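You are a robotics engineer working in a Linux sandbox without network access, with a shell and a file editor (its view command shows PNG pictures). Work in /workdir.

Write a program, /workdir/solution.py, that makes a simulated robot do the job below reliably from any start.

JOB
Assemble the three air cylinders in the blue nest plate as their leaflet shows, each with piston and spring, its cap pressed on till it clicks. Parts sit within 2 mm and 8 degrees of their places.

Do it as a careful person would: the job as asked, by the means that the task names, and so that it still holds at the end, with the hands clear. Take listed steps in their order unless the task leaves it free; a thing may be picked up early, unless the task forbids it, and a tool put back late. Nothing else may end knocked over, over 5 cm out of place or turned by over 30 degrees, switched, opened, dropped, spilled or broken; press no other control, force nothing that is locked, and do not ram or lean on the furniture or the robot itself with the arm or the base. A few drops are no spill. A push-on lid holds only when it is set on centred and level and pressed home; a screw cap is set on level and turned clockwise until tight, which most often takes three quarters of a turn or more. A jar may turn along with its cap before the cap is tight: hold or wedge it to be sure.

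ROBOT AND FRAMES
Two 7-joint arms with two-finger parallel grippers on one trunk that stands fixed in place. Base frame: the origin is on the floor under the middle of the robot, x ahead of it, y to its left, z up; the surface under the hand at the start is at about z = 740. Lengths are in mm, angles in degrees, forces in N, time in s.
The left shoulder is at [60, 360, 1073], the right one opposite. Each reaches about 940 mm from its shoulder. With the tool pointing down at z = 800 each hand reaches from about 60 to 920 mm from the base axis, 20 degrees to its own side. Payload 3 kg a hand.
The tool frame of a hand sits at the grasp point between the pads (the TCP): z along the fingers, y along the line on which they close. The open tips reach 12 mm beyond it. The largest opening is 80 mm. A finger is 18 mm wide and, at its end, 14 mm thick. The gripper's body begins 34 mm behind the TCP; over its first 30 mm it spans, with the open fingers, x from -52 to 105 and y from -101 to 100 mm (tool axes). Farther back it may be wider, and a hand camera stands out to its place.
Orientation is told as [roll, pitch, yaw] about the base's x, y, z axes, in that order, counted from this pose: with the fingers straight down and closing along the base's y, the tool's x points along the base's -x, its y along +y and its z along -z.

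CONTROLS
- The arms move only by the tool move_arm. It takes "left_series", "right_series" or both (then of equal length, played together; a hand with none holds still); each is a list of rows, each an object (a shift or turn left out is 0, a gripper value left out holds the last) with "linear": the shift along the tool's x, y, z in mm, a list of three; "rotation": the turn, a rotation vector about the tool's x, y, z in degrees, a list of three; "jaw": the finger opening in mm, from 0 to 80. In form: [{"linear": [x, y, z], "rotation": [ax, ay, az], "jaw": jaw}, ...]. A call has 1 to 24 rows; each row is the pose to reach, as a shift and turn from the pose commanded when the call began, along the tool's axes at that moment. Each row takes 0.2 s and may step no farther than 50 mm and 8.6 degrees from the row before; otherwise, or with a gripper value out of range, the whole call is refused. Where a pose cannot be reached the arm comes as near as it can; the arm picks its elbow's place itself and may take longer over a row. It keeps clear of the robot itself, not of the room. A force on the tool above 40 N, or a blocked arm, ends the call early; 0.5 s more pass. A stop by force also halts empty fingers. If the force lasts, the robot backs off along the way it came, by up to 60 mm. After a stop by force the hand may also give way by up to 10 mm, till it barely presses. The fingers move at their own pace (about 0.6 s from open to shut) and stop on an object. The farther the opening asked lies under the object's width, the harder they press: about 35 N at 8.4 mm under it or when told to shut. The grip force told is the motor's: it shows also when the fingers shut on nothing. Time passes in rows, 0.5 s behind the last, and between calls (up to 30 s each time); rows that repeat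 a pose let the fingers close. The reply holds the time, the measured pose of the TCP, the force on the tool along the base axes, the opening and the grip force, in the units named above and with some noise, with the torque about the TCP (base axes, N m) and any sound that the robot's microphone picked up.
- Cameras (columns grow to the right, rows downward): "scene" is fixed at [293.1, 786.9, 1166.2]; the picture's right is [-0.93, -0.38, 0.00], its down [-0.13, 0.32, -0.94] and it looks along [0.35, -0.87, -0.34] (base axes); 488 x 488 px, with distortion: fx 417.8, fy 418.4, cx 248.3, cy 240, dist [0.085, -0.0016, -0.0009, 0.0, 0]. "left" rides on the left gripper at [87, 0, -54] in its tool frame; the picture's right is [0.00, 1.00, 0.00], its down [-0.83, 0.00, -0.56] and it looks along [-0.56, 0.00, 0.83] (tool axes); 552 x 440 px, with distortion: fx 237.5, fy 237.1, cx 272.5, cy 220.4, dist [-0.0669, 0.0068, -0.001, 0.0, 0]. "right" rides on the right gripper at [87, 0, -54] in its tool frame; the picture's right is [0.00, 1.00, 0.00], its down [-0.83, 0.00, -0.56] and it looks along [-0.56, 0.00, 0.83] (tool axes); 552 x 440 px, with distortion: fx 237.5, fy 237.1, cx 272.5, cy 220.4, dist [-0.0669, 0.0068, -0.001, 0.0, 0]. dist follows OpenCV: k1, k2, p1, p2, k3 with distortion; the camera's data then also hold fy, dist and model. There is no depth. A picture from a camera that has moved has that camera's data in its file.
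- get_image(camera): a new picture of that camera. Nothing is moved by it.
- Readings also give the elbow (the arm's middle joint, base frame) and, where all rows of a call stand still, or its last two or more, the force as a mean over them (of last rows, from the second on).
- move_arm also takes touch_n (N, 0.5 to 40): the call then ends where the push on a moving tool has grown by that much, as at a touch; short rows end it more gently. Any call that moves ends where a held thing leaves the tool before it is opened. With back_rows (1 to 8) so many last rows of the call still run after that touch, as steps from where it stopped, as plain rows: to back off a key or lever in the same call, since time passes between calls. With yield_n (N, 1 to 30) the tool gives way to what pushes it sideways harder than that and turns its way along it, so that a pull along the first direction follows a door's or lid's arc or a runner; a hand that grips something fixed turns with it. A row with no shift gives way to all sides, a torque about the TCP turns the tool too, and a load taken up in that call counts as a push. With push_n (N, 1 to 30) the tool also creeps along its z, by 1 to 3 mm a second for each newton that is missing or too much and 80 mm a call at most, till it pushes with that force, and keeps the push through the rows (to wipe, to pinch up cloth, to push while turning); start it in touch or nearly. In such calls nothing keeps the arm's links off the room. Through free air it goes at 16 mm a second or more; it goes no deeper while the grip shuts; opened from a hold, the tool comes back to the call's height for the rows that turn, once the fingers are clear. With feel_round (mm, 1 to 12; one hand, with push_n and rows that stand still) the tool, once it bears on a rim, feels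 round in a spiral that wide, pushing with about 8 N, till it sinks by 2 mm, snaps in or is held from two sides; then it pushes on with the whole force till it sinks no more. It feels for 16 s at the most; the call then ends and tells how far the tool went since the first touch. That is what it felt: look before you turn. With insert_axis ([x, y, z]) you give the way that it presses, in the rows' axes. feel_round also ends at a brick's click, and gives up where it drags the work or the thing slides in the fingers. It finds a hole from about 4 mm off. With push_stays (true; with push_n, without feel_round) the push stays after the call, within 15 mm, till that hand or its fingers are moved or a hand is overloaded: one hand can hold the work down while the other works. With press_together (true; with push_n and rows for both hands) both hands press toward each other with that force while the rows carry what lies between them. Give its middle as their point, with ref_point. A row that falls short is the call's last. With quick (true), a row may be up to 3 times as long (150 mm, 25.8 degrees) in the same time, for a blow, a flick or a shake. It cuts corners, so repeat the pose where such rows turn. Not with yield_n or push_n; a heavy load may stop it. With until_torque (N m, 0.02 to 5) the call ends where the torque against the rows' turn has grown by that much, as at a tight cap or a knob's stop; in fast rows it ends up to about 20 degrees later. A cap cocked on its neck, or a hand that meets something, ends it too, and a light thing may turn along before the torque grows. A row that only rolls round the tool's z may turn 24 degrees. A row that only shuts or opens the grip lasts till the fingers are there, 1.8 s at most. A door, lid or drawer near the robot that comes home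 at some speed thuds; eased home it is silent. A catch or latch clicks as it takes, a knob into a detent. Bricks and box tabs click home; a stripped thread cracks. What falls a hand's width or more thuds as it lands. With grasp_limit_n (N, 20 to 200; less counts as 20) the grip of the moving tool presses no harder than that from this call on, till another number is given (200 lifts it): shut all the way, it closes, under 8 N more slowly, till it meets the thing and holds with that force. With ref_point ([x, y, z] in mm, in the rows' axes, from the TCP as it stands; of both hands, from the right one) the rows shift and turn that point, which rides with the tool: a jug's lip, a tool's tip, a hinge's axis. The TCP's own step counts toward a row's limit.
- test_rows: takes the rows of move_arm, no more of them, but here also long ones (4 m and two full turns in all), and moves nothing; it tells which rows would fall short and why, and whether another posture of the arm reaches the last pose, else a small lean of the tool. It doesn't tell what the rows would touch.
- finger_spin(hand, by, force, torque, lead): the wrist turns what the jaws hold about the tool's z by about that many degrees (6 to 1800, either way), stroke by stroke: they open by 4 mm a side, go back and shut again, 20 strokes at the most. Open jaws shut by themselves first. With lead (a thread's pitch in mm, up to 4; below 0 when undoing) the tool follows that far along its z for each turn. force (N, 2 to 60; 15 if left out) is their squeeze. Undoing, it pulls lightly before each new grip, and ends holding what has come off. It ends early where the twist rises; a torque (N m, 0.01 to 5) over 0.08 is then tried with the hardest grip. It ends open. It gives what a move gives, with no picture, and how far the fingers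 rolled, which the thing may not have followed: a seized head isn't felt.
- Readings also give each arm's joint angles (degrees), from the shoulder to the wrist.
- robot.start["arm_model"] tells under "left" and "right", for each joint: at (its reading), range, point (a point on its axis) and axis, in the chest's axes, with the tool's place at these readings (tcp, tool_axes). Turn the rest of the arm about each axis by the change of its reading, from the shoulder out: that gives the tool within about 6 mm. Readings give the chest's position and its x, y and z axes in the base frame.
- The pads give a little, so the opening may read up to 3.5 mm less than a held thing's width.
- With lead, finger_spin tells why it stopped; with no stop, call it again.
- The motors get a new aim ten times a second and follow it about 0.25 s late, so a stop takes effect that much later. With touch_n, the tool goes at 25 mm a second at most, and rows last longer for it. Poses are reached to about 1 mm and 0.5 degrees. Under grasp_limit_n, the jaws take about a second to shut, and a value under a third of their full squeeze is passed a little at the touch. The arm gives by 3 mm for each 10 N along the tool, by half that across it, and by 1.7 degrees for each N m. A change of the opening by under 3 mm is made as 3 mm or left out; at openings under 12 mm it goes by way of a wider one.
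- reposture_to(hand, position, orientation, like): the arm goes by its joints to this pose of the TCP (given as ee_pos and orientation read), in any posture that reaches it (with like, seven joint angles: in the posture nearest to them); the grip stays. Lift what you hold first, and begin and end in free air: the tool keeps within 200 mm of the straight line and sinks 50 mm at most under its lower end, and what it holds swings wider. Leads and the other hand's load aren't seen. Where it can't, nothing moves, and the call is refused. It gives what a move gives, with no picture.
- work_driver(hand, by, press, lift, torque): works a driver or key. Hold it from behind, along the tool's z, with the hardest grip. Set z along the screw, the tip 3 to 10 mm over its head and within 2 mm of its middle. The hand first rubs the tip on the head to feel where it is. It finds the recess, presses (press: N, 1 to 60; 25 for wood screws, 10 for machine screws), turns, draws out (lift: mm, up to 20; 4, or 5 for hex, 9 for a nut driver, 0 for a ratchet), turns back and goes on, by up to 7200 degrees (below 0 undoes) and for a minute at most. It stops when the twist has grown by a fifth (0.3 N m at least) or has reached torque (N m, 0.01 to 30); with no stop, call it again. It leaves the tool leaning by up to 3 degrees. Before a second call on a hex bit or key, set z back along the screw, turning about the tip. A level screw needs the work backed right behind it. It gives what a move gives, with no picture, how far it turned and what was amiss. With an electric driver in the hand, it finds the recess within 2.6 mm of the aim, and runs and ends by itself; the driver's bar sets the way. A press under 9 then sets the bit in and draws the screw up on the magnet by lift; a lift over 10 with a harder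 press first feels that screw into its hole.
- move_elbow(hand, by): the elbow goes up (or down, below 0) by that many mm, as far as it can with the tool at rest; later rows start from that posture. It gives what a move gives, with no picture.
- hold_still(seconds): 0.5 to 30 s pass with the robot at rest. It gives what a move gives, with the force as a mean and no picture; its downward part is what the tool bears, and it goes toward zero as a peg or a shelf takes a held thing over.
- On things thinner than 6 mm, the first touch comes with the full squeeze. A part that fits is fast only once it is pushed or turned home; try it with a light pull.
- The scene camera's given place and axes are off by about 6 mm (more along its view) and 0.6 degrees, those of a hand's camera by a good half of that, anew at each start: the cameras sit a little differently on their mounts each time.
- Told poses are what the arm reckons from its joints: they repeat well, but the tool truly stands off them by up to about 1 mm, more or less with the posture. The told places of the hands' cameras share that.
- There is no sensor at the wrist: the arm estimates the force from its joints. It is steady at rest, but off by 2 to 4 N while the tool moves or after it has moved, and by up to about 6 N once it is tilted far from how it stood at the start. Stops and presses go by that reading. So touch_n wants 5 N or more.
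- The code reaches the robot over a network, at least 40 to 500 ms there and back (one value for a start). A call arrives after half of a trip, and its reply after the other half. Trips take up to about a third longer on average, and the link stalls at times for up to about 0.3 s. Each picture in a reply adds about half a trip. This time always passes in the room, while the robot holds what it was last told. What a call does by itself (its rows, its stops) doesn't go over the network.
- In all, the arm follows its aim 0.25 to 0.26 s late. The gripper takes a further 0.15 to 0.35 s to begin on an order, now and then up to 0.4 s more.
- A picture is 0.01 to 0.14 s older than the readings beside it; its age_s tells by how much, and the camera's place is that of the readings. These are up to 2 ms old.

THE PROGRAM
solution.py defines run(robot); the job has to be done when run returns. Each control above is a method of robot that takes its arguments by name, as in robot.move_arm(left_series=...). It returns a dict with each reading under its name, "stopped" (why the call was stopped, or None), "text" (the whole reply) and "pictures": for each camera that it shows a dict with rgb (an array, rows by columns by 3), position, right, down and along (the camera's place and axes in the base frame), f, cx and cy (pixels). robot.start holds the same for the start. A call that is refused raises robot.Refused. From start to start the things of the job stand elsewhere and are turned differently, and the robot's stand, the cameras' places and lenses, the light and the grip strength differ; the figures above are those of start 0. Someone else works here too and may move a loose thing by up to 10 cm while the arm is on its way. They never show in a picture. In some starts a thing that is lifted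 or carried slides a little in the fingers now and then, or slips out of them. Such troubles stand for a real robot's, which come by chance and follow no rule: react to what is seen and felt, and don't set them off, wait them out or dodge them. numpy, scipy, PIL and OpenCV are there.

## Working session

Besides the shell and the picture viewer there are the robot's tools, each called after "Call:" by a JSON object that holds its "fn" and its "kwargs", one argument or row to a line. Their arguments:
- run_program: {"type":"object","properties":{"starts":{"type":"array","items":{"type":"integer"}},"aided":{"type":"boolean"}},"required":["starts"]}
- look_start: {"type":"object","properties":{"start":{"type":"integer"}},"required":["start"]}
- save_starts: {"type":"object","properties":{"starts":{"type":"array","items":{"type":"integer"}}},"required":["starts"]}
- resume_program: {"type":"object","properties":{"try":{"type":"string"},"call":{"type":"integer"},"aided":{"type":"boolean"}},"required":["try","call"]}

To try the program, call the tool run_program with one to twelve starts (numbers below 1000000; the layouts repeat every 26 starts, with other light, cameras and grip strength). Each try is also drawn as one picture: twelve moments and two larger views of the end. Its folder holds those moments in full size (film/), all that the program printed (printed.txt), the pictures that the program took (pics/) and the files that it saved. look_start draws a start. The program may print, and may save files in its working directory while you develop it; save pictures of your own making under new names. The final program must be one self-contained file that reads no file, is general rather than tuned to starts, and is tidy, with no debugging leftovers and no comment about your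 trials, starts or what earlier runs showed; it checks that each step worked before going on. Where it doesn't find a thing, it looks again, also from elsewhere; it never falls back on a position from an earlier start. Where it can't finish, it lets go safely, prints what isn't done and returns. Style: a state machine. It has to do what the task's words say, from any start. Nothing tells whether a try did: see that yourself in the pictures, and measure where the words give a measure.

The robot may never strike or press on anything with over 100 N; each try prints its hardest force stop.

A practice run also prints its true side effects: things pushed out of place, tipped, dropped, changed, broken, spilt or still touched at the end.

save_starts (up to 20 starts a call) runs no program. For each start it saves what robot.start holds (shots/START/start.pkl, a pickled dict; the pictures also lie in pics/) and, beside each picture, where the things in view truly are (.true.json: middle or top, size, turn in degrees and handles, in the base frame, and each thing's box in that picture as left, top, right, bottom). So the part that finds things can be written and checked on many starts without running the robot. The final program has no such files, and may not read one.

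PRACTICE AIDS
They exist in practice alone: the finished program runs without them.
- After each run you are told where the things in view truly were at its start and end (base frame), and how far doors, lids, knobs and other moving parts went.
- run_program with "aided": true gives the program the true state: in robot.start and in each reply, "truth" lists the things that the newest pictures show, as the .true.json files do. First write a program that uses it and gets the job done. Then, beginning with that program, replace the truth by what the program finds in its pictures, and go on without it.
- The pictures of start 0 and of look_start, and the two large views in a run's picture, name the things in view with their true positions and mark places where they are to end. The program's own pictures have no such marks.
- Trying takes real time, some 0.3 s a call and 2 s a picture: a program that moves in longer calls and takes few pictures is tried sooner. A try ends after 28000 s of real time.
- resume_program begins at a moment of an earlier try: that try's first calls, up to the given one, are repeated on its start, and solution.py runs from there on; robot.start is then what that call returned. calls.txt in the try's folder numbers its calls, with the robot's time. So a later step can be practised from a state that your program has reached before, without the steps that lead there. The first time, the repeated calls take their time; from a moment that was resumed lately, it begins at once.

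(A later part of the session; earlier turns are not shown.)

View /tmp/s.png

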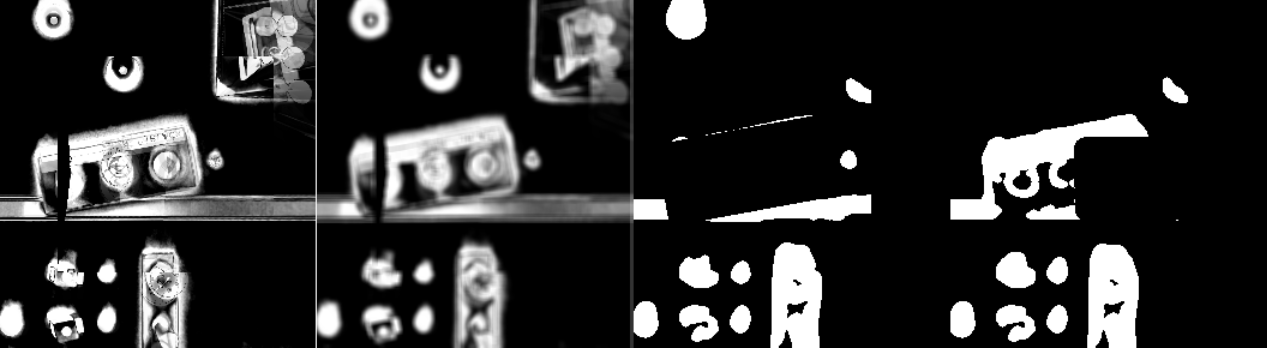

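```bash
cd /workdir; wc -l src/*.py; cat src/a_head.py src/b_view.py src/c_plate.py
```

```text
   48 src/a_head.py
  191 src/b_view.py
  120 src/c_plate.py
  426 src/d_parts.py
  257 src/e_hand.py
  252 src/f_bench.py
  474 src/g_job.py
 1768 total
"""Assembles three air cylinders in their nest plate, in the order that the leaflet shows.

All lengths are in mm, angles in degrees and forces in N, in the robot's base frame.
"""
from collections import Counter
from dataclasses import dataclass, field
from functools import cached_property
from itertools import islice, permutations, product

import cv2
import numpy as np
from scipy.spatial.transform import Rotation

TABLE = 740.0
UP = np.array([0.0, 0.0, 1.0])


def unit(v):
    return v / np.maximum(np.linalg.norm(v, axis=-1, keepdims=True), 1e-9)


def direction(angle):
    return np.array([np.cos(np.radians(angle)), np.sin(np.radians(angle)), 0.0])


def bearing(v):
    return float(np.degrees(np.arctan2(v[1], v[0])))


def wrap(angle):
    return (angle + 180.0) % 360.0 - 180.0


def flat_distance(a, b):
    return float(np.hypot(a[0] - b[0], a[1] - b[1]))


def at_height(p, z):
    return np.array([p[0], p[1], z], float)


def turn(rotvec):
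    return Rotation.from_rotvec(rotvec, degrees=True).as_matrix()


def tool_axes(orientation):
    return Rotation.from_euler("xyz", orientation, degrees=True).as_matrix() @ np.diag([-1.0, 1.0, -1.0])


# ---------------------------------------------------------------- pictures

CAMERA_PLACE = np.array([86.7, 0.0, -53.7])


class Mount:
    """Corrections to a hand camera's told pose: a shift in the tool frame, a turn, and a change of height."""

    def __init__(self):
        self.value = np.zeros(7)


class View:
    """A hand camera's picture with the pose that it was taken from."""

    def __init__(self, picture, axes, opening, mount):
        self.picture, self.axes, self.opening, self.mount = picture, axes, opening, mount
        told = np.array([picture["right"], picture["down"], picture["along"]]).T
        self.told_axes = Rotation.from_matrix(told).as_matrix()
        self.rgb = np.ascontiguousarray(picture["rgb"][..., :3])
        self.clear = self.clear_of_hand()

    @cached_property
    def smooth(self):
        return cv2.GaussianBlur(self.rgb.astype(np.float32), (0, 0), 0.6)

    @cached_property
    def grain(self):
        """Per pixel, the direction of an edge there as a doubled angle, fading where contrast is weak."""
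        return edge_field(cv2.GaussianBlur(np.log(self.rgb.astype(np.float32) + 25), (0, 0), 0.9), 0.022)

    @property
    def tcp(self):
        return self.picture["position"] - self.axes @ CAMERA_PLACE + self.mount.value[6] * UP

    @property
    def eye(self):
        return self.tcp + self.axes @ (CAMERA_PLACE + self.mount.value[:3])

    def project(self, points):
        q = (points - self.eye) @ (self.told_axes @ turn(self.mount.value[3:6]))
        depth = np.maximum(q[..., 2], 1.0)
        x, y = np.clip(q[..., 0] / depth, -2, 2), np.clip(q[..., 1] / depth, -2, 2)
        pic = self.picture
        k1, k2, p1, p2, k3 = pic.get("dist", np.zeros(5))
        r2 = x * x + y * y
        gain = 1 + r2 * (k1 + r2 * (k2 + r2 * k3))
        u = pic["f"] * (x * gain + 2 * p1 * x * y + p2 * (r2 + 2 * x * x)) + pic["cx"]
        v = pic.get("fy", pic["f"]) * (y * gain + p1 * (r2 + 2 * y * y) + 2 * p2 * x * y) + pic["cy"]
        return np.stack([u, v], -1)

    def clear_of_hand(self):
        """The mask of the pixels that neither the fingers nor the palm hide."""
        mask = np.zeros(self.rgb.shape[:2], np.uint8)
        mask[3:-3, 3:-3] = 1
        for side in (-1, 1):
            corners = [(x, side * (self.opening / 2 + y), z) for x in (-11, 12)
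                       for y, z in ((-1.5, 14), (17, 14), (-1.5, -12), (32, -34), (5, -34))]
            uv = self.project(self.tcp + np.array(corners) @ self.axes.T)
            cv2.fillConvexPoly(mask, cv2.convexHull(np.round(uv).astype(np.int32)), 0)
        palm = self.project(self.tcp + self.axes @ [30.0, 0.0, -32.0])
        mask[int(palm[1]) - 20:] = 0
        return mask

    def hide(self, points, margin):
        """Takes the outline of a body with these corners out of the mask."""
        hull = cv2.convexHull(np.round(self.project(points)).astype(np.int32))
        cv2.fillConvexPoly(self.clear, hull, 0)
        cv2.polylines(self.clear, [hull], True, 0, 2 * margin)

    def sees(self, uv):
        rows, columns = self.clear.shape
        u = np.clip(np.round(uv[..., 0]).astype(int), 0, columns - 1)
        v = np.clip(np.round(uv[..., 1]).astype(int), 0, rows - 1)
        return self.clear[v, u] > 0

    def sees_around(self, point, radius):
        return self.sees(self.project(point + radius * np.array([direction(a) for a in range(0, 360, 90)]))).all()

    def slant(self, point):
        """The angle between the plumb line and the line of sight to a point."""
        return np.degrees(np.arctan2(flat_distance(self.eye, point), self.eye[2] - point[2]))

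    def colour(self, points):
        """The typical colour of those of the points that are in view."""
        uv = self.project(points)
        colours = sample(self.rgb, uv)[self.sees(uv)]
        return np.median(colours, 0) + 1.0 if len(colours) else np.ones(3)


def sample(image, uv, how=cv2.INTER_LINEAR):
    """Reads an image at an array of pixel places of any shape."""
    grid = uv.astype(np.float32).reshape(-1, uv.shape[-2], 2)
    out = cv2.remap(image, grid, None, how, borderMode=cv2.BORDER_REPLICATE)
    return out.reshape(uv.shape[:-1] + image.shape[2:])


def level_grid(low, high, z, step):
    """Points of a level plane; x grows along the columns and y along the rows."""
    x, y = np.meshgrid(np.arange(low[0], high[0], step), np.arange(low[1], high[1], step))
    return np.stack([x, y, np.full_like(x, z)], -1)


def from_above(views, grid, convert=lambda image: image):
    """Puts pictures together on a level plane, each where it looks down most steeply.

    `convert` is applied to each of them first; it takes and gives an image with channels.
    """
    total, weights = 0.0, 1e-9
    for view in views:
        uv = view.project(grid)
        steepness = (view.eye[2] - grid[0, 0, 2]) / np.linalg.norm(grid - view.eye, axis=-1)
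        weight = (view.sees(uv) * steepness ** 16)[..., None]
        total, weights = total + convert(sample(view.smooth, uv)) * weight, weights + weight
    return (total / weights).astype(np.float32)


def stand_out(image):
    """From 0 where an image of the table looks like its surroundings to 1 where something stands out."""
    ground = cv2.medianBlur(image.astype(np.uint8), 31)
    return np.clip((np.abs(np.log((image + 25) / (ground + 25.0))).max(2, keepdims=True) - 0.08) / 0.2, 0, 1)


def peaks(score, least):
    return (score > least) & (score >= cv2.dilate(score, np.ones((9, 9), np.uint8)))


def edge_field(image, faint):
    gx, gy = (cv2.Sobel(image, cv2.CV_32F, dx, 1 - dx, scale=1 / 8) for dx in (1, 0))
    xx, xy, yy = ((a * b).sum(2) for a, b in ((gx, gx), (gx, gy), (gy, gy)))
    return np.dstack([xx - yy, 2 * xy]) / (xx + yy + faint ** 2)[..., None]


def edge_pixels(view, points, tangents):
    """Projects model edges; gives their pixels and their normals in the picture."""
    uv = view.project(points)
    along = unit(view.project(points + 0.3 * tangents) - uv)
    return uv, np.stack([-along[..., 1], along[..., 0]], -1)


def find_edges(view, points, tangents, reach):
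    """Seeks the picture's edge within `reach` pixels of each model point.

    Gives the pixels found, the normals, and weights from 0 (no edge there) to 1.
    """
    uv, normal = edge_pixels(view, points, tangents)
    along = np.stack([normal[:, 1], -normal[:, 0]], -1)
    steps = np.arange(-reach - 2.0, reach + 2.01, 0.5)
    line = uv[:, None] + steps[None, :, None] * normal[:, None]
    profile = np.mean([sample(view.smooth, line + k * along[:, None], cv2.INTER_CUBIC) for k in (-1, 0, 1)], 0)
    slope = np.linalg.norm(profile[:, 3:] - profile[:, :-3], axis=2)
    place = (steps[3:] + steps[:-3]) / 2
    crests = (slope[:, 1:-1] >= slope[:, :-2]) & (slope[:, 1:-1] > slope[:, 2:])
    best = 1 + np.argmax(crests * slope[:, 1:-1] * np.exp(-0.5 * (place[1:-1] / reach) ** 2), 1)
    row = np.arange(len(uv))
    before, top, after = slope[row, best - 1], slope[row, best], slope[row, best + 1]
    shift = place[best] + 0.25 * np.clip((after - before) / np.maximum(2 * top - before - after, 1e-6), -1, 1)
    contrast = top / (profile.mean((1, 2)) + 25.0)
    weight = contrast ** 2 / (contrast ** 2 + 0.08 ** 2) * crests.any(1) * view.sees(uv)
    return uv + shift[:, None] * normal, normal, weight


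def fit_edges(views, model, start, spread, reaches):
    """Fits parameters so that a model's edges lie on those of the pictures.

    `model(parameters, k)` gives the edge points and tangents for the k-th view; `spread` tells how
    far each parameter may be off at the start. Gives the parameters and, for each view, the share
    of the visible model edges that the picture bears out.
    """
    start, spread = np.array(start, float), np.array(spread, float)
    value = start.copy()

    def gaps(x):
        return np.concatenate([view.project(model(x, k)[0]) for k, view in enumerate(views)]) - pixels

    for reach in reaches:
        found = [find_edges(view, *model(value, k), reach) for k, view in enumerate(views)]
        pixels, normals, weights = (np.concatenate(column) for column in zip(*found))
        gap = np.sum(gaps(value) * normals, 1)
        slopes = np.stack([np.sum(gaps(value + d) * normals, 1) - gap for d in 0.01 * np.eye(len(value))], 1) / 0.01
        step = np.zeros(len(value))
        for scale in np.geomspace(reach, max(0.35, reach / 4), 6):
            trust = 4 * weights / (1 + ((gap + slopes @ step) / scale) ** 2) ** 2
            step = -np.linalg.solve(slopes.T * trust @ slopes + np.diag(spread ** -2),
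                                    slopes.T @ (trust * gap) + (value - start) / spread ** 2)
        value = value + step
    borne = np.split(weights * (np.abs(np.sum(gaps(value) * normals, 1)) < 0.9), len(views))
    return value, np.array([b.sum() / max(view.sees(f[0]).sum(), 0.3 * len(b))
                            for view, b, f in zip(views, borne, found)])


# ---------------------------------------------------------------- the nest plate

PLATE_HALF = np.array([96.0, 38.0])
PLATE_TOP = TABLE + 18.0
HOUSING_SEAT = PLATE_TOP - 8.0
POCKET_RADIUS = 20.4
POCKETS = {"red": (-62.0, 5.0), "silver": (0.0, 5.0), "black": (62.0, 5.0)}
LABEL = (-93.4, -36.15, 93.4, -19.9)
RED_MARK = (-89.0, -32.9, -77.7, -23.2)
BLACK_MARK = (35.1, -32.8, 46.5, -23.3)


def box_edges(x0, y0, x1, y1, step):
    corners = np.array([(x0, y0, 0), (x1, y0, 0), (x1, y1, 0), (x0, y1, 0)], float)
    rows = []
    for a, b in zip(corners, np.roll(corners, -1, 0)):
        length = np.linalg.norm(b - a)
        way = (b - a) / length
        rows += [np.r_[a + s * way, way] for s in np.linspace(2, length - 2, max(4, int(length / step)))]
    return np.array(rows)


def ring_edges(centre, radius, angles):
    out = np.stack([np.cos(np.radians(angles)), np.sin(np.radians(angles)), 0.0 * angles], -1)
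    return np.hstack([centre + radius * out, np.cross(UP, out)])


@dataclass
class Plate:
    """The plate's pose: the middle of its top face, and the bearing from the red to the black pocket."""
    centre: np.ndarray
    yaw: float

    def pocket(self, colour):
        return self.centre + turn(self.yaw * UP) @ np.r_[POCKETS[colour], 0.0]

    def local(self, points):
        return (points - self.centre) @ turn(self.yaw * UP)

    def gap(self, points):
        """How far points lie outside the plate, seen from above."""
        return np.linalg.norm(np.maximum(np.abs(self.local(points)[..., :2]) - PLATE_HALF, 0), axis=-1)

    @property
    def body(self):
        return self.centre + level_grid(-PLATE_HALF, PLATE_HALF + 1, 0.0, 4.0).reshape(-1, 3) @ turn(self.yaw * UP).T

    def edges(self, local):
        axes = turn(self.yaw * UP)
        return self.centre + local[:, :3] @ axes.T, local[:, 3:] @ axes.T


def plate_edges(empty):
    """The edges of the plate's top face in its own frame, with the rims of the empty pockets."""
    edges = [box_edges(*LABEL, 4), box_edges(*RED_MARK, 3), box_edges(*BLACK_MARK, 3)]
    edges += [ring_edges(np.r_[POCKETS[c], 0.0], POCKET_RADIUS, np.arange(0.0, 360, 9)) for c in empty]
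    return np.vstack(edges)


def label_pattern(yaw, step):
    """How the plate's label and the blue around it look from above, and the mask of both."""
    grid = level_grid((-106, -106), (106.1, 106.1), 0.0, step) @ turn(yaw * UP)

    def inside(x0, y0, x1, y1):
        return (grid[..., 0] > x0) & (grid[..., 0] < x1) & (grid[..., 1] > y0) & (grid[..., 1] < y1)

    pattern = np.empty(grid.shape, np.float32)
    pattern[:] = (65, 90, 115)
    pattern[inside(*LABEL)] = (220, 215, 205)
    for x0, x1 in ((-74, -47), (-13, 24), (49, 87)):
        pattern[inside(x0, -32, x1, -24)] = (140, 137, 130)
    pattern[inside(*RED_MARK)] = (210, 60, 45)
    pattern[inside(*BLACK_MARK)] = (45, 45, 45)
    return cv2.GaussianBlur(pattern, (0, 0), 0.8), inside(-96, -39, 96, -13).astype(np.float32)


def seek_plate(views, low, high):
    """Finds the plate by its label within a rectangle of the table; gives None if it isn't there."""
    step = 3.0
    grid = level_grid(np.array(low) - 106, np.array(high) + 106, PLATE_TOP, step)
    mosaic = cv2.GaussianBlur(from_above(views, grid), (0, 0), 0.5)
    mosaic += np.random.default_rng(0).normal(0, 4, grid.shape).astype(np.float32)
    matches = []
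    for yaw in np.arange(-180.0, 180.0, 3.0):
        pattern, mask = label_pattern(yaw, step)
        score = np.nan_to_num(cv2.matchTemplate(mosaic, pattern, cv2.TM_CCOEFF_NORMED, mask=mask))
        _, best, _, (column, row) = cv2.minMaxLoc(score)
        matches.append((best, yaw, grid[row, column] + [106, 106, 0]))
    best, yaw, centre = max(matches, key=lambda match: match[0])
    return Plate(centre, yaw) if best > 0.55 else None


def fit_plate(view, guess, empty, reaches=(6, 3, 1.5)):
    """Refines the plate's pose in one picture; also gives how well the picture bears it out."""
    local = plate_edges(empty)
    value, support = fit_edges([view], lambda x, _: Plate(x[:3], x[3]).edges(local),
                               np.r_[guess.centre, guess.yaw], np.array([10, 10, 1.0, 10]), reaches)
    return Plate(value[:3], value[3]), support[0]


def calibrate(views, guess, empty):
    """Fits a camera's mount to pictures of the plate from several sides; gives the plate and the support.

    Each picture may be a little off by itself, as the arm's reckoning is.
    """
    mount, local = views[0].mount, plate_edges(empty)

    def model(x, k):
        mount.value = x[:7]
        own = x[10 + 4 * k:14 + 4 * k]
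        return Plate(at_height(x[7:9], PLATE_TOP) + own[:3], x[9] + own[3]).edges(local)

    value = np.r_[np.zeros(7), guess.centre[:2], guess.yaw, np.zeros(4 * len(views))]
    spread = np.r_[4, 4, 4, 0.4, 0.4, 0.4, 1, 10, 10, 10, np.tile([0.25, 0.25, 0.25, 0.15], len(views))]
    value, support = fit_edges(views, model, value, spread, (12, 12, 8, 5, 3, 2, 1.5))
    mount.value = value[:7]
    steady = np.abs(value[10:]).max() < 1.5
    return Plate(at_height(value[7:9], PLATE_TOP), value[9]), support * steady
```

```bash
cd /workdir; cat src/d_parts.py
```

```text
# ---------------------------------------------------------------- the parts

@dataclass(frozen=True)
class Shape:
    """A round part. Heights count from its foot, as it stands upright."""
    tiers: tuple            # its body as stacked cylinders: (radius, lowest, highest)
    rings: tuple            # the round edges seen from above: (radius, height, first and last angle from the far side)
    likely: float           # the least score at which a picture may be showing it
    walls: tuple = ()       # its straight edges: (radius, lowest, highest)
    face: tuple = ()        # where its colour shows: (radius, height)
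    hollows: tuple = ()     # its bores: (radius, height of the floor)
    lines: tuple = ()       # round edges other than the rims of the tiers: (radius, height)
    tips: float = 0.0       # how far down the fingertips reach when they hold it
    lying: float = 90.0     # its tilt when it lies on its side
    steady: float = 30.0    # the tilt from which it rocks back onto its foot

    @property
    def radius(self):
        return max(tier[0] for tier in self.tiers)

    @property
    def height(self):
        return self.tiers[-1][2]

    @property
    def width(self):
        """Its width where it is held."""
        return 2.0 * self.tiers[-1][0]

    @cached_property
    def body(self):
        """Points on its surface."""
        return np.vstack([ring_edges(z * UP, r, np.arange(0.0, 360, 15 if r > 10 else 45))[:, :3]
                          for radius, low, high in self.tiers for r in (radius, radius / 2)
                          for z in np.linspace(low, high, 2 + int((high - low) / 8))])

    @cached_property
    def contour(self):
        """All its edges for a camera on the side of +x: points, tangents, and the length that each point shows.

        The lengths come in one row for every 5 degrees between the part's axis and the line of sight.
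        """
        edges, lengths = [], []
        for radius, z in [(r, z) for r, *ends in self.tiers for z in ends] + list(self.lines):
            count = int(6 + radius)
            edges += list(ring_edges(z * UP, radius - 0.2, (np.arange(count) + 0.5) * 360 / count))
            lengths += [2 * np.pi * radius / count] * count
        for radius, low, high in self.tiers:
            count = max(2, int((high - low) / 3.5))
            edges += [(0, side * radius, low + (k + 0.5) * (high - low) / count, *UP)
                      for side in (-1, 1) for k in range(count)]
            lengths += [(high - low) / count] * 2 * count
        points, tangents = np.hsplit(np.array(edges), 2)
        sights = np.array([direction(angle)[[1, 2, 0]] for angle in range(0, 181, 5)])[:, None]
        probes = points + np.array([1, 2, 4, 7, 11, 16])[:, None, None, None] * sights
        radii, heights = np.hypot(probes[..., 0], probes[..., 1]), probes[..., 2]
        hidden = np.any([(radii < r - 0.3) & (heights > low) & (heights < high) for r, low, high in self.tiers], (0, 1))
        return points, tangents, ~hidden * np.linalg.norm(np.cross(sights, tangents), axis=-1) * lengths


def piston_shape(radius, lying, steady):
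    return Shape(((radius, 0, 6), (4, 6, 38)), ((radius, 6.0, -180, 180), (2.9, 38.0, -80, 80)), 0.64,
                 walls=((4.0, 9, 35),), face=(radius - 2, 6), tips=25.0, lying=lying, steady=steady)


HOUSING = Shape(((20, 0, 25),), ((19.8, 24.8, -180, 180), (13.6, 24.8, -180, 180)), 0.7, walls=((20.0, 3, 23),),
                face=(17, 25), hollows=((13.6, 21), (10, 3)), lines=((13.8, 25),), tips=11.5)
CAP = Shape(((13.3, 0, 3.5), (20, 3.5, 11.6)), ((19.8, 11.5, -180, 180), (4.5, 11.6, -180, 180)), 0.75,
            face=(12, 11.6), hollows=((4.5, 0),), lines=((4.7, 0), (4.7, 11.6)), tips=6.0)
SPRING = Shape(((6.4, 0, 11.5),), ((6.2, 11.0, -100, 100), (4.6, 11.0, 100, 260), (6.2, 0.8, 110, 250)), 0.3,
               walls=((6.2, 1, 11),), face=(5.5, 10), hollows=((4.6, 0),), lines=((4.8, 0), (4.8, 11.5)), tips=4.5)
COIL_PITCH = 1.85
POCKET = Shape(((20.4, 0, 8),), ((20.4, 8.0, -180, 180),), 0.5)
ROD_IN_BORE = Shape(((4, 0, 38),), ((3.7, 37.7, -80, 80),), 0.68, walls=((4, 20, 36),))
COIL_IN_BORE = Shape(((6.4, 0, 11.5),), ((6.3, 11, 70, 290),), 0.58)
SHAPES = {"red": HOUSING, "silver": HOUSING, "black": HOUSING, "cap": CAP, "spring": SPRING,
          "white": piston_shape(10, 100.5, 28), "brass": piston_shape(8, 97.0, 20)}


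def frames(axes, toward=np.array([0.8, 0.6, 0.01])):
    """Right-handed frames, as rows: the third is the given axis, the first points as near as it can to `toward`."""
    second = unit(np.cross(axes, toward))
    return np.stack([np.cross(second, axes), second, axes], -2)


def tilt_of(axes):
    return np.degrees(np.arccos(np.clip(axes[..., 2], -1, 1)))


@dataclass(eq=False)
class Part:
    kind: str
    foot: np.ndarray
    score: float = 1.0
    axis: np.ndarray = field(default_factory=UP.copy)

    @property
    def shape(self):
        return SHAPES[self.kind]

    @property
    def sure(self):
        return self.score > 0.6

    @property
    def middle(self):
        return self.foot + self.shape.height / 2 * self.axis

    @property
    def body(self):
        return self.foot + self.shape.body @ frames(self.axis)

    @property
    def fallen(self):
        return tilt_of(self.axis) > 1 or self.foot[2] > TABLE + 1


def colour_fits(kind, colour):
    red, blue, light = colour[..., 0] / colour[..., 1], colour[..., 2] / colour[..., 1], colour.mean(-1)
    grey = (0.75 < red) & (red < 1.5) & (0.68 < blue) & (blue < 1.2)
    return {"red": (red > 1.8) & (blue > 0.5), "cap": (blue > 1.25) & (red < 0.8),
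            "brass": (red > 1.05) & (blue < 0.62), "black": grey & (light < 85), "silver": grey & (light > 80),
            "white": grey & (light > 80), "spring": grey}[kind]


def face_colour(view, shape, foot):
    radius, z = shape.face
    return view.colour(ring_edges(foot + z * UP, radius, np.arange(0.0, 360, 10))[:, :3])


def outline(shape, toward):
    """The edges that a camera sees of an upright part, from its foot; `toward` leads from there to the camera."""
    away, reach = bearing(-toward), max(np.hypot(*toward[:2]), 1e-3)
    edges = []
    for radius, z, first, last in shape.rings:
        count = max(6, int((last - first) / 360 * (12 + 2.4 * radius)))
        ring = ring_edges(z * UP, radius, away + first + (np.arange(count) + 0.5) * (last - first) / count)
        rod, _, top = shape.tiers[-1]
        if rod < radius and z < top:
            beyond, beside = (ring[:, :3] @ direction(away + a) for a in (0, 90))
            shadow = rod + 1 + reach * (top - z) / max(toward[2] - top, 1.0)
            ring = ring[(beyond < 0) | (np.abs(beside) > rod + 1.5) | (beyond > shadow)]
        edges.append(ring)
    for radius, low, high in shape.walls:
        if reach > radius + 2:
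            count = int(min((high - low) * reach / np.linalg.norm(toward) / 1.6, 14))
            for side in (-1, 1):
                foot = radius * direction(away + 180 + side * np.degrees(np.arccos(radius / reach)))
                edges += [np.r_[foot + z * UP, UP][None] for z in np.linspace(low, high, count)]
    return np.vstack(edges)


def outline_scores(view, shape, feet):
    """How well the picture's edges follow a part's outline at each of some nearby places (-1 to 1)."""
    middle = feet.mean(0)
    edges = outline(shape, view.eye - middle)
    _, normal = edge_pixels(view, middle + edges[:, :3], edges[:, 3:])
    doubled = np.stack([normal[:, 0] ** 2 - normal[:, 1] ** 2, 2 * normal[:, 0] * normal[:, 1]], -1)
    uv = view.project(feet[:, None] + edges[:, :3])
    seen = view.sees(uv)
    fit = np.sum(sample(view.grain, uv) * doubled, -1) * seen
    return fit.sum(1) / np.maximum(seen.sum(1), 0.5 * len(edges))


def coil_scores(view, feet):
    """How much each place shows a spring's dark core within a glinting rim (-1 to 1)."""
    def light(radius, z):
        ring = ring_edges(z * UP, radius, np.arange(0.0, 360, 15))[:, :3]
        return np.log(sample(view.smooth, view.project(feet[:, None] + ring)).mean(-1) + 25)

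    core, rim, around = light(1.2, 6), light(5.3, 10.5), light(10, 7)
    glint = np.percentile(rim, 90, axis=1) - np.median(around, axis=1)
    return np.clip(np.minimum(rim.mean(1) - core.mean(1), 4 * glint - 0.2), -1, 1)


def best_of(views, shape, feet):
    """The one of these foot points at which an upright part fits the pictures best, and its score."""
    scores = [outline_scores(view, shape, feet) for view in views]
    if shape is SPRING:
        scores = [0.6 * score + 0.4 * coil_scores(view, feet) for view, score in zip(views, scores)]
    scores = np.average(scores, 0, [np.cos(np.radians(view.slant(feet.mean(0)))) ** 8 for view in views])
    return feet[np.argmax(scores)], float(scores.max())


def best_place(views, shape, guess, reach, step):
    return best_of(views, shape, level_grid(guess[:2] - reach, guess[:2] + reach + 0.01, guess[2], step).reshape(-1, 3))


def locate(view, shape, guess, reach):
    """The exact foot point of an upright part that stands within `reach` of a guess, and its score."""
    foot, score = best_place([view], shape, guess, reach, 0.5)
    edges = outline(shape, view.eye - foot)
    place, _ = fit_edges([view], lambda x, _: (at_height(x, foot[2]) + edges[:, :3], edges[:, 3:]),
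                         foot[:2], (1.0, 1.0), (2.5, 2, 1.5))
    return at_height(place, foot[2]), score


def coil_in_bore(view, foot):
    """How clearly a picture shows a spring's bright top turn around a rod."""
    foot, score = best_place([view], COIL_IN_BORE, foot, 1.0, 0.5)
    angles = bearing(view.eye - foot) + np.arange(-100.0, 101, 10)
    turn_of_wire, beside = (np.log(sample(view.smooth, view.project(
        ring_edges(foot + 11 * UP, radius, angles)[:, :3])) + 25).mean() for radius in (5.6, 7.8))
    return (score + turn_of_wire - beside) / 2


def round_spots(view, shape, low, high):
    """Foot points at which the picture shows circles like a part's."""
    z = shape.rings[0][1]
    grid = level_grid(np.maximum(low, view.eye[:2] - 230) - 25, np.minimum(high, view.eye[:2] + 230) + 25,
                      TABLE + z, 1.0)
    if min(grid.shape[:2]) < 50:
        return []
    uv = view.project(grid)
    image = cv2.GaussianBlur(np.log(sample(view.smooth, uv) + 25), (0, 0), 0.7)
    edges = edge_field(image, 0.022) * view.sees(uv)[..., None]
    y, x = np.mgrid[-23:24, -23:24]
    ring = sum(np.exp(-0.5 * ((np.hypot(x, y) - r) / 0.6) ** 2) / r for r, h, *_ in shape.rings if abs(h - z) < 1)
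    score = sum(cv2.filter2D(edges[..., k], -1, ring * wave(2 * np.arctan2(y, x)) / ring.sum())
                for k, wave in enumerate((np.cos, np.sin)))
    return [at_height(p, TABLE) for p in grid[peaks(score, 0.33)]]


def dark_specks(image):
    """How much darker each place of an image of the table (1.5 mm a pixel) is than a ring close around it."""
    radius = 1.5 * np.hypot(*np.mgrid[-5:6, -5:6])
    inner, outer = radius < 2.5, (radius > 4.4) & (radius < 7.5)
    return cv2.filter2D(np.log(image.mean(2) + 25), -1, outer / outer.sum() - inner / inner.sum())[..., None]


def small_blobs(image):
    """How much each place of an image of the table (1.5 mm a pixel) is like a small thing on bare ground."""
    radius = 1.5 * np.hypot(*np.mgrid[-12:13, -12:13])
    inner, outer = radius < 5.5, (radius > 12) & (radius < 18)
    return cv2.filter2D(stand_out(image), -1, inner / inner.sum() - outer / outer.sum())[..., None]


def find_parts(views, low, high, is_open):
    """The upright parts that the pictures show within a rectangle, where `is_open` allows them to stand."""
    grid = level_grid(np.array(low) - 30, np.array(high) + 30, TABLE + 6, 1.5)
    cues = from_above(views, grid, lambda image: np.dstack([dark_specks(image), small_blobs(image)]))
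    small = [at_height(p, TABLE) for p in grid[peaks(cues[..., 0], 0.12) | peaks(cues[..., 1], 0.3)]]
    round_ones = {shape: [p for view in views for p in round_spots(view, shape, low, high)]
                  for shape in (HOUSING, CAP, SHAPES["white"])}
    parts = []
    for kinds in (("cap",), ("red", "black", "silver"), ("white",), ("brass",), ("spring",)):
        shape = SHAPES[kinds[0]]
        tried, found = [], []
        for spot in round_ones.get(shape, []) + (small if shape.radius < 15 else []):
            inside = np.all(spot[:2] > low) and np.all(spot[:2] < high) and is_open(spot)
            near = [view for view in views if inside and view.sees_around(spot + 6 * UP, shape.radius / 2)]
            if not near or any(flat_distance(spot, other) < 3 for other in tried):
                continue
            tried.append(spot)
            near = sorted(near, key=lambda view: view.slant(spot))[:3]
            foot, score = best_place(near, shape, spot, 5, 1.0)
            colour = face_colour(near[0], shape, foot)
            found += [Part(kind, foot, score) for kind in kinds if colour_fits(kind, colour)][:1]
        for part in sorted(found, key=lambda part: -part.score):
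            apart = all(flat_distance(part.foot, p.foot) > part.shape.radius + p.shape.radius - 1 for p in parts)
            if apart and part.score > shape.likely:
                parts.append(part)
    return parts


# ---------------------------------------------------------------- fallen parts

class Relief:
    """The height of the table, the plate and the upright parts around a place: what a fallen part may rest on."""

    def __init__(self, centre, plate, parts):
        self.corner = centre[:2] - 220
        grid = level_grid(self.corner, self.corner + 440, 0.0, 1.0)
        heights = np.where(plate.gap(grid) > 0, TABLE, PLATE_TOP)
        for colour in POCKETS:
            heights[np.linalg.norm((grid - plate.pocket(colour))[..., :2], axis=-1) < POCKET_RADIUS] = HOUSING_SEAT
        for part in parts:
            radii, top = np.linalg.norm((grid - part.foot)[..., :2], axis=-1), np.full_like(heights, -100)
            for radius, *_, z in part.shape.tiers + part.shape.hollows:
                top[radii < radius] = z
            heights = np.maximum(heights, part.foot[2] + top)
        self.heights = cv2.erode(heights.astype(np.float32), np.ones((3, 3), np.uint8))

    def under(self, points):
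        return sample(self.heights, points[..., :2] - self.corner, cv2.INTER_NEAREST)

    def settle(self, shape, middles, axes):
        """Brings poses to rest: on level ground as the part can stay there, else just on what is under it."""
        def lay(axes):
            points = middles[:, None] + (shape.body - shape.height / 2 * UP) @ frames(axes)
            ground = self.under(points)
            return np.ptp(ground, axis=1) < 1, np.max(ground - points[..., 2], axis=1)

        stable = np.array([0.0, shape.lying] + [180.0] * (shape.width == 2 * shape.radius))
        tilts = np.radians(stable[np.argmin(np.abs(tilt_of(axes)[:, None] - stable), axis=1)])[:, None]
        laid = np.sin(tilts) * unit(axes * [1, 1, 0]) + np.cos(tilts) * UP
        (level, sunk), (_, leaning) = lay(laid), lay(axes)
        lift = np.where(level, sunk, np.clip(0.0, leaning - 1, leaning + 3))
        return middles + lift[:, None] * UP, np.where(level[:, None], laid, axes)


def coil_rhythm(view, middles, frame):
    """For each pose of a spring, how clearly its near side shows light and dark at the coil's pitch (0 to 1)."""
    heights = np.arange(-5.0, 5.01, 0.5)
    ends = np.array([5.6 * direction(angle) + z * UP for z in (-5, 5) for angle in (-35, 0, 35)])
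    low, high = np.split(view.project(middles[:, None] + ends @ frame)[:, :, None], 2, 1)
    light = np.log(sample(view.rgb, low + (high - low) * (0.5 + heights[:, None] / 10)).sum(-1) + 75.0).mean(1)
    change = np.diff(light) - np.diff(light).mean(1, keepdims=True)
    beat = np.abs(np.mean(change * np.exp(2j * np.pi * heights[1:] / COIL_PITCH), 1))
    return np.minimum(3.2 * beat ** 2 / (change.var(1) + 0.02 ** 2), 1)


def contour_evidence(views, shape, relief, middles, axes):
    """For each pose, the length of contour that the pictures bear out and the length that they should show."""
    points, tangents, lengths = shape.contour
    borne = shown = 0.0
    for view in views:
        sight = unit(view.eye - middles)
        frame = frames(axes, sight)
        edge = middles[:, None] + (points - shape.height / 2 * UP) @ frame
        uv = view.project(edge)
        along = unit(tangents @ (view.project(middles[:, None] + frame) - view.project(middles)[:, None]))
        grain = sample(view.grain, uv)
        fit = grain[..., 0] * (along[..., 1] ** 2 - along[..., 0] ** 2) - 2 * grain[..., 1] * np.prod(along, -1)
        polar = np.degrees(np.arccos(np.clip(np.sum(sight * axes, 1), -1, 1)))
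        nearer = edge + 7 * sight[:, None]
        weight = lengths[np.round(polar / 5).astype(int)] * view.sees(uv) * (nearer[..., 2] > relief.under(nearer))
        borne, shown = borne + np.sum(weight * fit, 1), shown + weight.sum(1)
        if shape is SPRING:
            coils = 3 * weight.sum(1) * np.sin(np.radians(polar)) ** 6
            borne, shown = borne + coils * coil_rhythm(view, middles, frame), shown + coils
    return borne, shown


def colour_share(views, kind, middles, axes):
    """For each pose, how much of what the pictures show there has the part's colour (0 to 1)."""
    shape = SHAPES[kind]
    core = np.vstack([ring_edges((low + k * (high - low) - shape.height / 2) * UP, 0.6 * radius,
                                 np.array([0.0, 120, 240]) + 120 * k)[:, :3]
                      for radius, low, high in shape.tiers for k in (0.25, 0.75)])
    fitting = seen = 0.0
    for view in views:
        uv = view.project(middles[:, None] + core @ frames(axes))
        visible = view.sees(uv)
        fitting += np.sum(colour_fits(kind, sample(view.smooth, uv) + 1) * visible, 1)
        seen += visible.sum(1)
    return fitting / np.maximum(seen, 1.5 * len(core))


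def fit_fallen(views, kind, relief, spots):
    """The pose with its middle over one of these spots that explains the pictures best.

    Many poses are drawn at random; the better ones are then shaken by less and less, each keeping what improves it.
    """
    shape, rng = SHAPES[kind], np.random.default_rng(0)
    doubt = 0.5 * shape.contour[2].sum(1).mean()

    def in_batches(work, middles, axes):
        results = [work(middles[k:k + 4000], axes[k:k + 4000]) for k in range(0, len(axes), 4000)]
        return [np.concatenate(column) for column in zip(*results)]

    def settle(middles, axes):
        middles, axes = relief.settle(shape, middles, axes)
        return middles, axes, colour_share(views, kind, middles, axes)

    def weigh(middles, axes):
        borne, shown = contour_evidence(views, shape, relief, middles, axes)
        return (borne - 0.15 * shown) / np.sqrt(shown + doubt), borne / (shown + doubt)

    count = min(40 * len(spots) + 3000, 160000)
    middles, axes, share = in_batches(settle, spots[rng.integers(len(spots), size=count)]
                                      + rng.uniform(-1, 1, (count, 3)), unit(rng.normal(size=(count, 3))))
    kept = np.argsort(-np.minimum(share, 0.7), kind="stable")[:40000]
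    middles, axes, share = middles[kept], axes[kept], share[kept]
    merit, score = in_batches(weigh, middles, axes)
    poses = [middles, axes, merit * np.minimum(share, 0.6), score, share]
    for number, brood, shake in ((2000, 4, 2.0), (800, 8, 1.6), (300, 15, 1.2), (100, 30, 0.9), (40, 50, 0.7),
                                 (10, 100, 0.5), (3, 200, 0.3), (1, 300, 0.2)):
        kept = np.argsort(-poses[2])[:number]
        noise = shake * rng.normal(size=(2, len(kept), brood, 3)) * (np.arange(brood) > 0)[:, None]
        middles, axes, share = in_batches(settle, (poses[0][kept, None] + noise[0]).reshape(-1, 3),
                                          unit(poses[1][kept, None] + noise[1] / 12).reshape(-1, 3))
        merit, score = in_batches(weigh, middles, axes)
        merit *= np.minimum(share, 0.6)
        best = np.arange(len(kept)) * brood + merit.reshape(-1, brood).argmax(1)
        poses = [column[best] for column in (middles, axes, merit, score, share)]
    middle, axis, _, score, share = (column[0] for column in poses)
    return Part(kind, middle - shape.height / 2 * axis, score * min(share / 0.5, 1), axis)


# ---------------------------------------------------------------- the leaflet

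@dataclass
class Leaflet:
    """The leaflet leans back from its lower edge: the middle of that edge, and the bearing away from the robot."""
    foot: np.ndarray
    yaw: float

    def covers(self, point):
        beyond, beside, _ = (point - self.foot) @ turn(self.yaw * UP)
        return beyond > -4 and abs(beside) < 225

    @cached_property
    def body(self):
        """Points on its face; higher up they go on to both sides, where more may stand in the same row."""
        points = [(0.55 * up - 7, beside, up) for up in range(0, 280, 14) for beside in range(-700, 701, 14)
                  if abs(beside) < 230 or up > 110]
        return self.foot + np.array(points) @ turn(self.yaw * UP).T


def find_leaflet(views):
    """Finds the leaflet's lower edge: the longest straight step from dark to white across the table's far side."""
    step = 4.0
    grid = level_grid((660, -560), (1000, 660), TABLE, step)
    white = np.log(from_above(views, grid).min(2) + 25)
    matches = []
    for yaw in np.arange(-16.0, 16.1, 1.0):
        beyond, beside, _ = np.moveaxis(level_grid((-88, -216), (88.1, 216.1), 0.0, step) @ turn(yaw * UP), -1, 0)
        kernel = np.sign(beyond) * (np.abs(beyond) < 20) * (np.abs(beside) < 210)
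        score = cv2.filter2D(white, -1, kernel / np.abs(kernel).sum(), borderType=cv2.BORDER_REPLICATE)
        _, best, _, (column, row) = cv2.minMaxLoc(score[50:-50, 10:-10])
        matches.append((best, yaw, grid[row + 50, column + 10]))
    best, yaw, foot = max(matches, key=lambda match: match[0])
    return Leaflet(foot, yaw)
```

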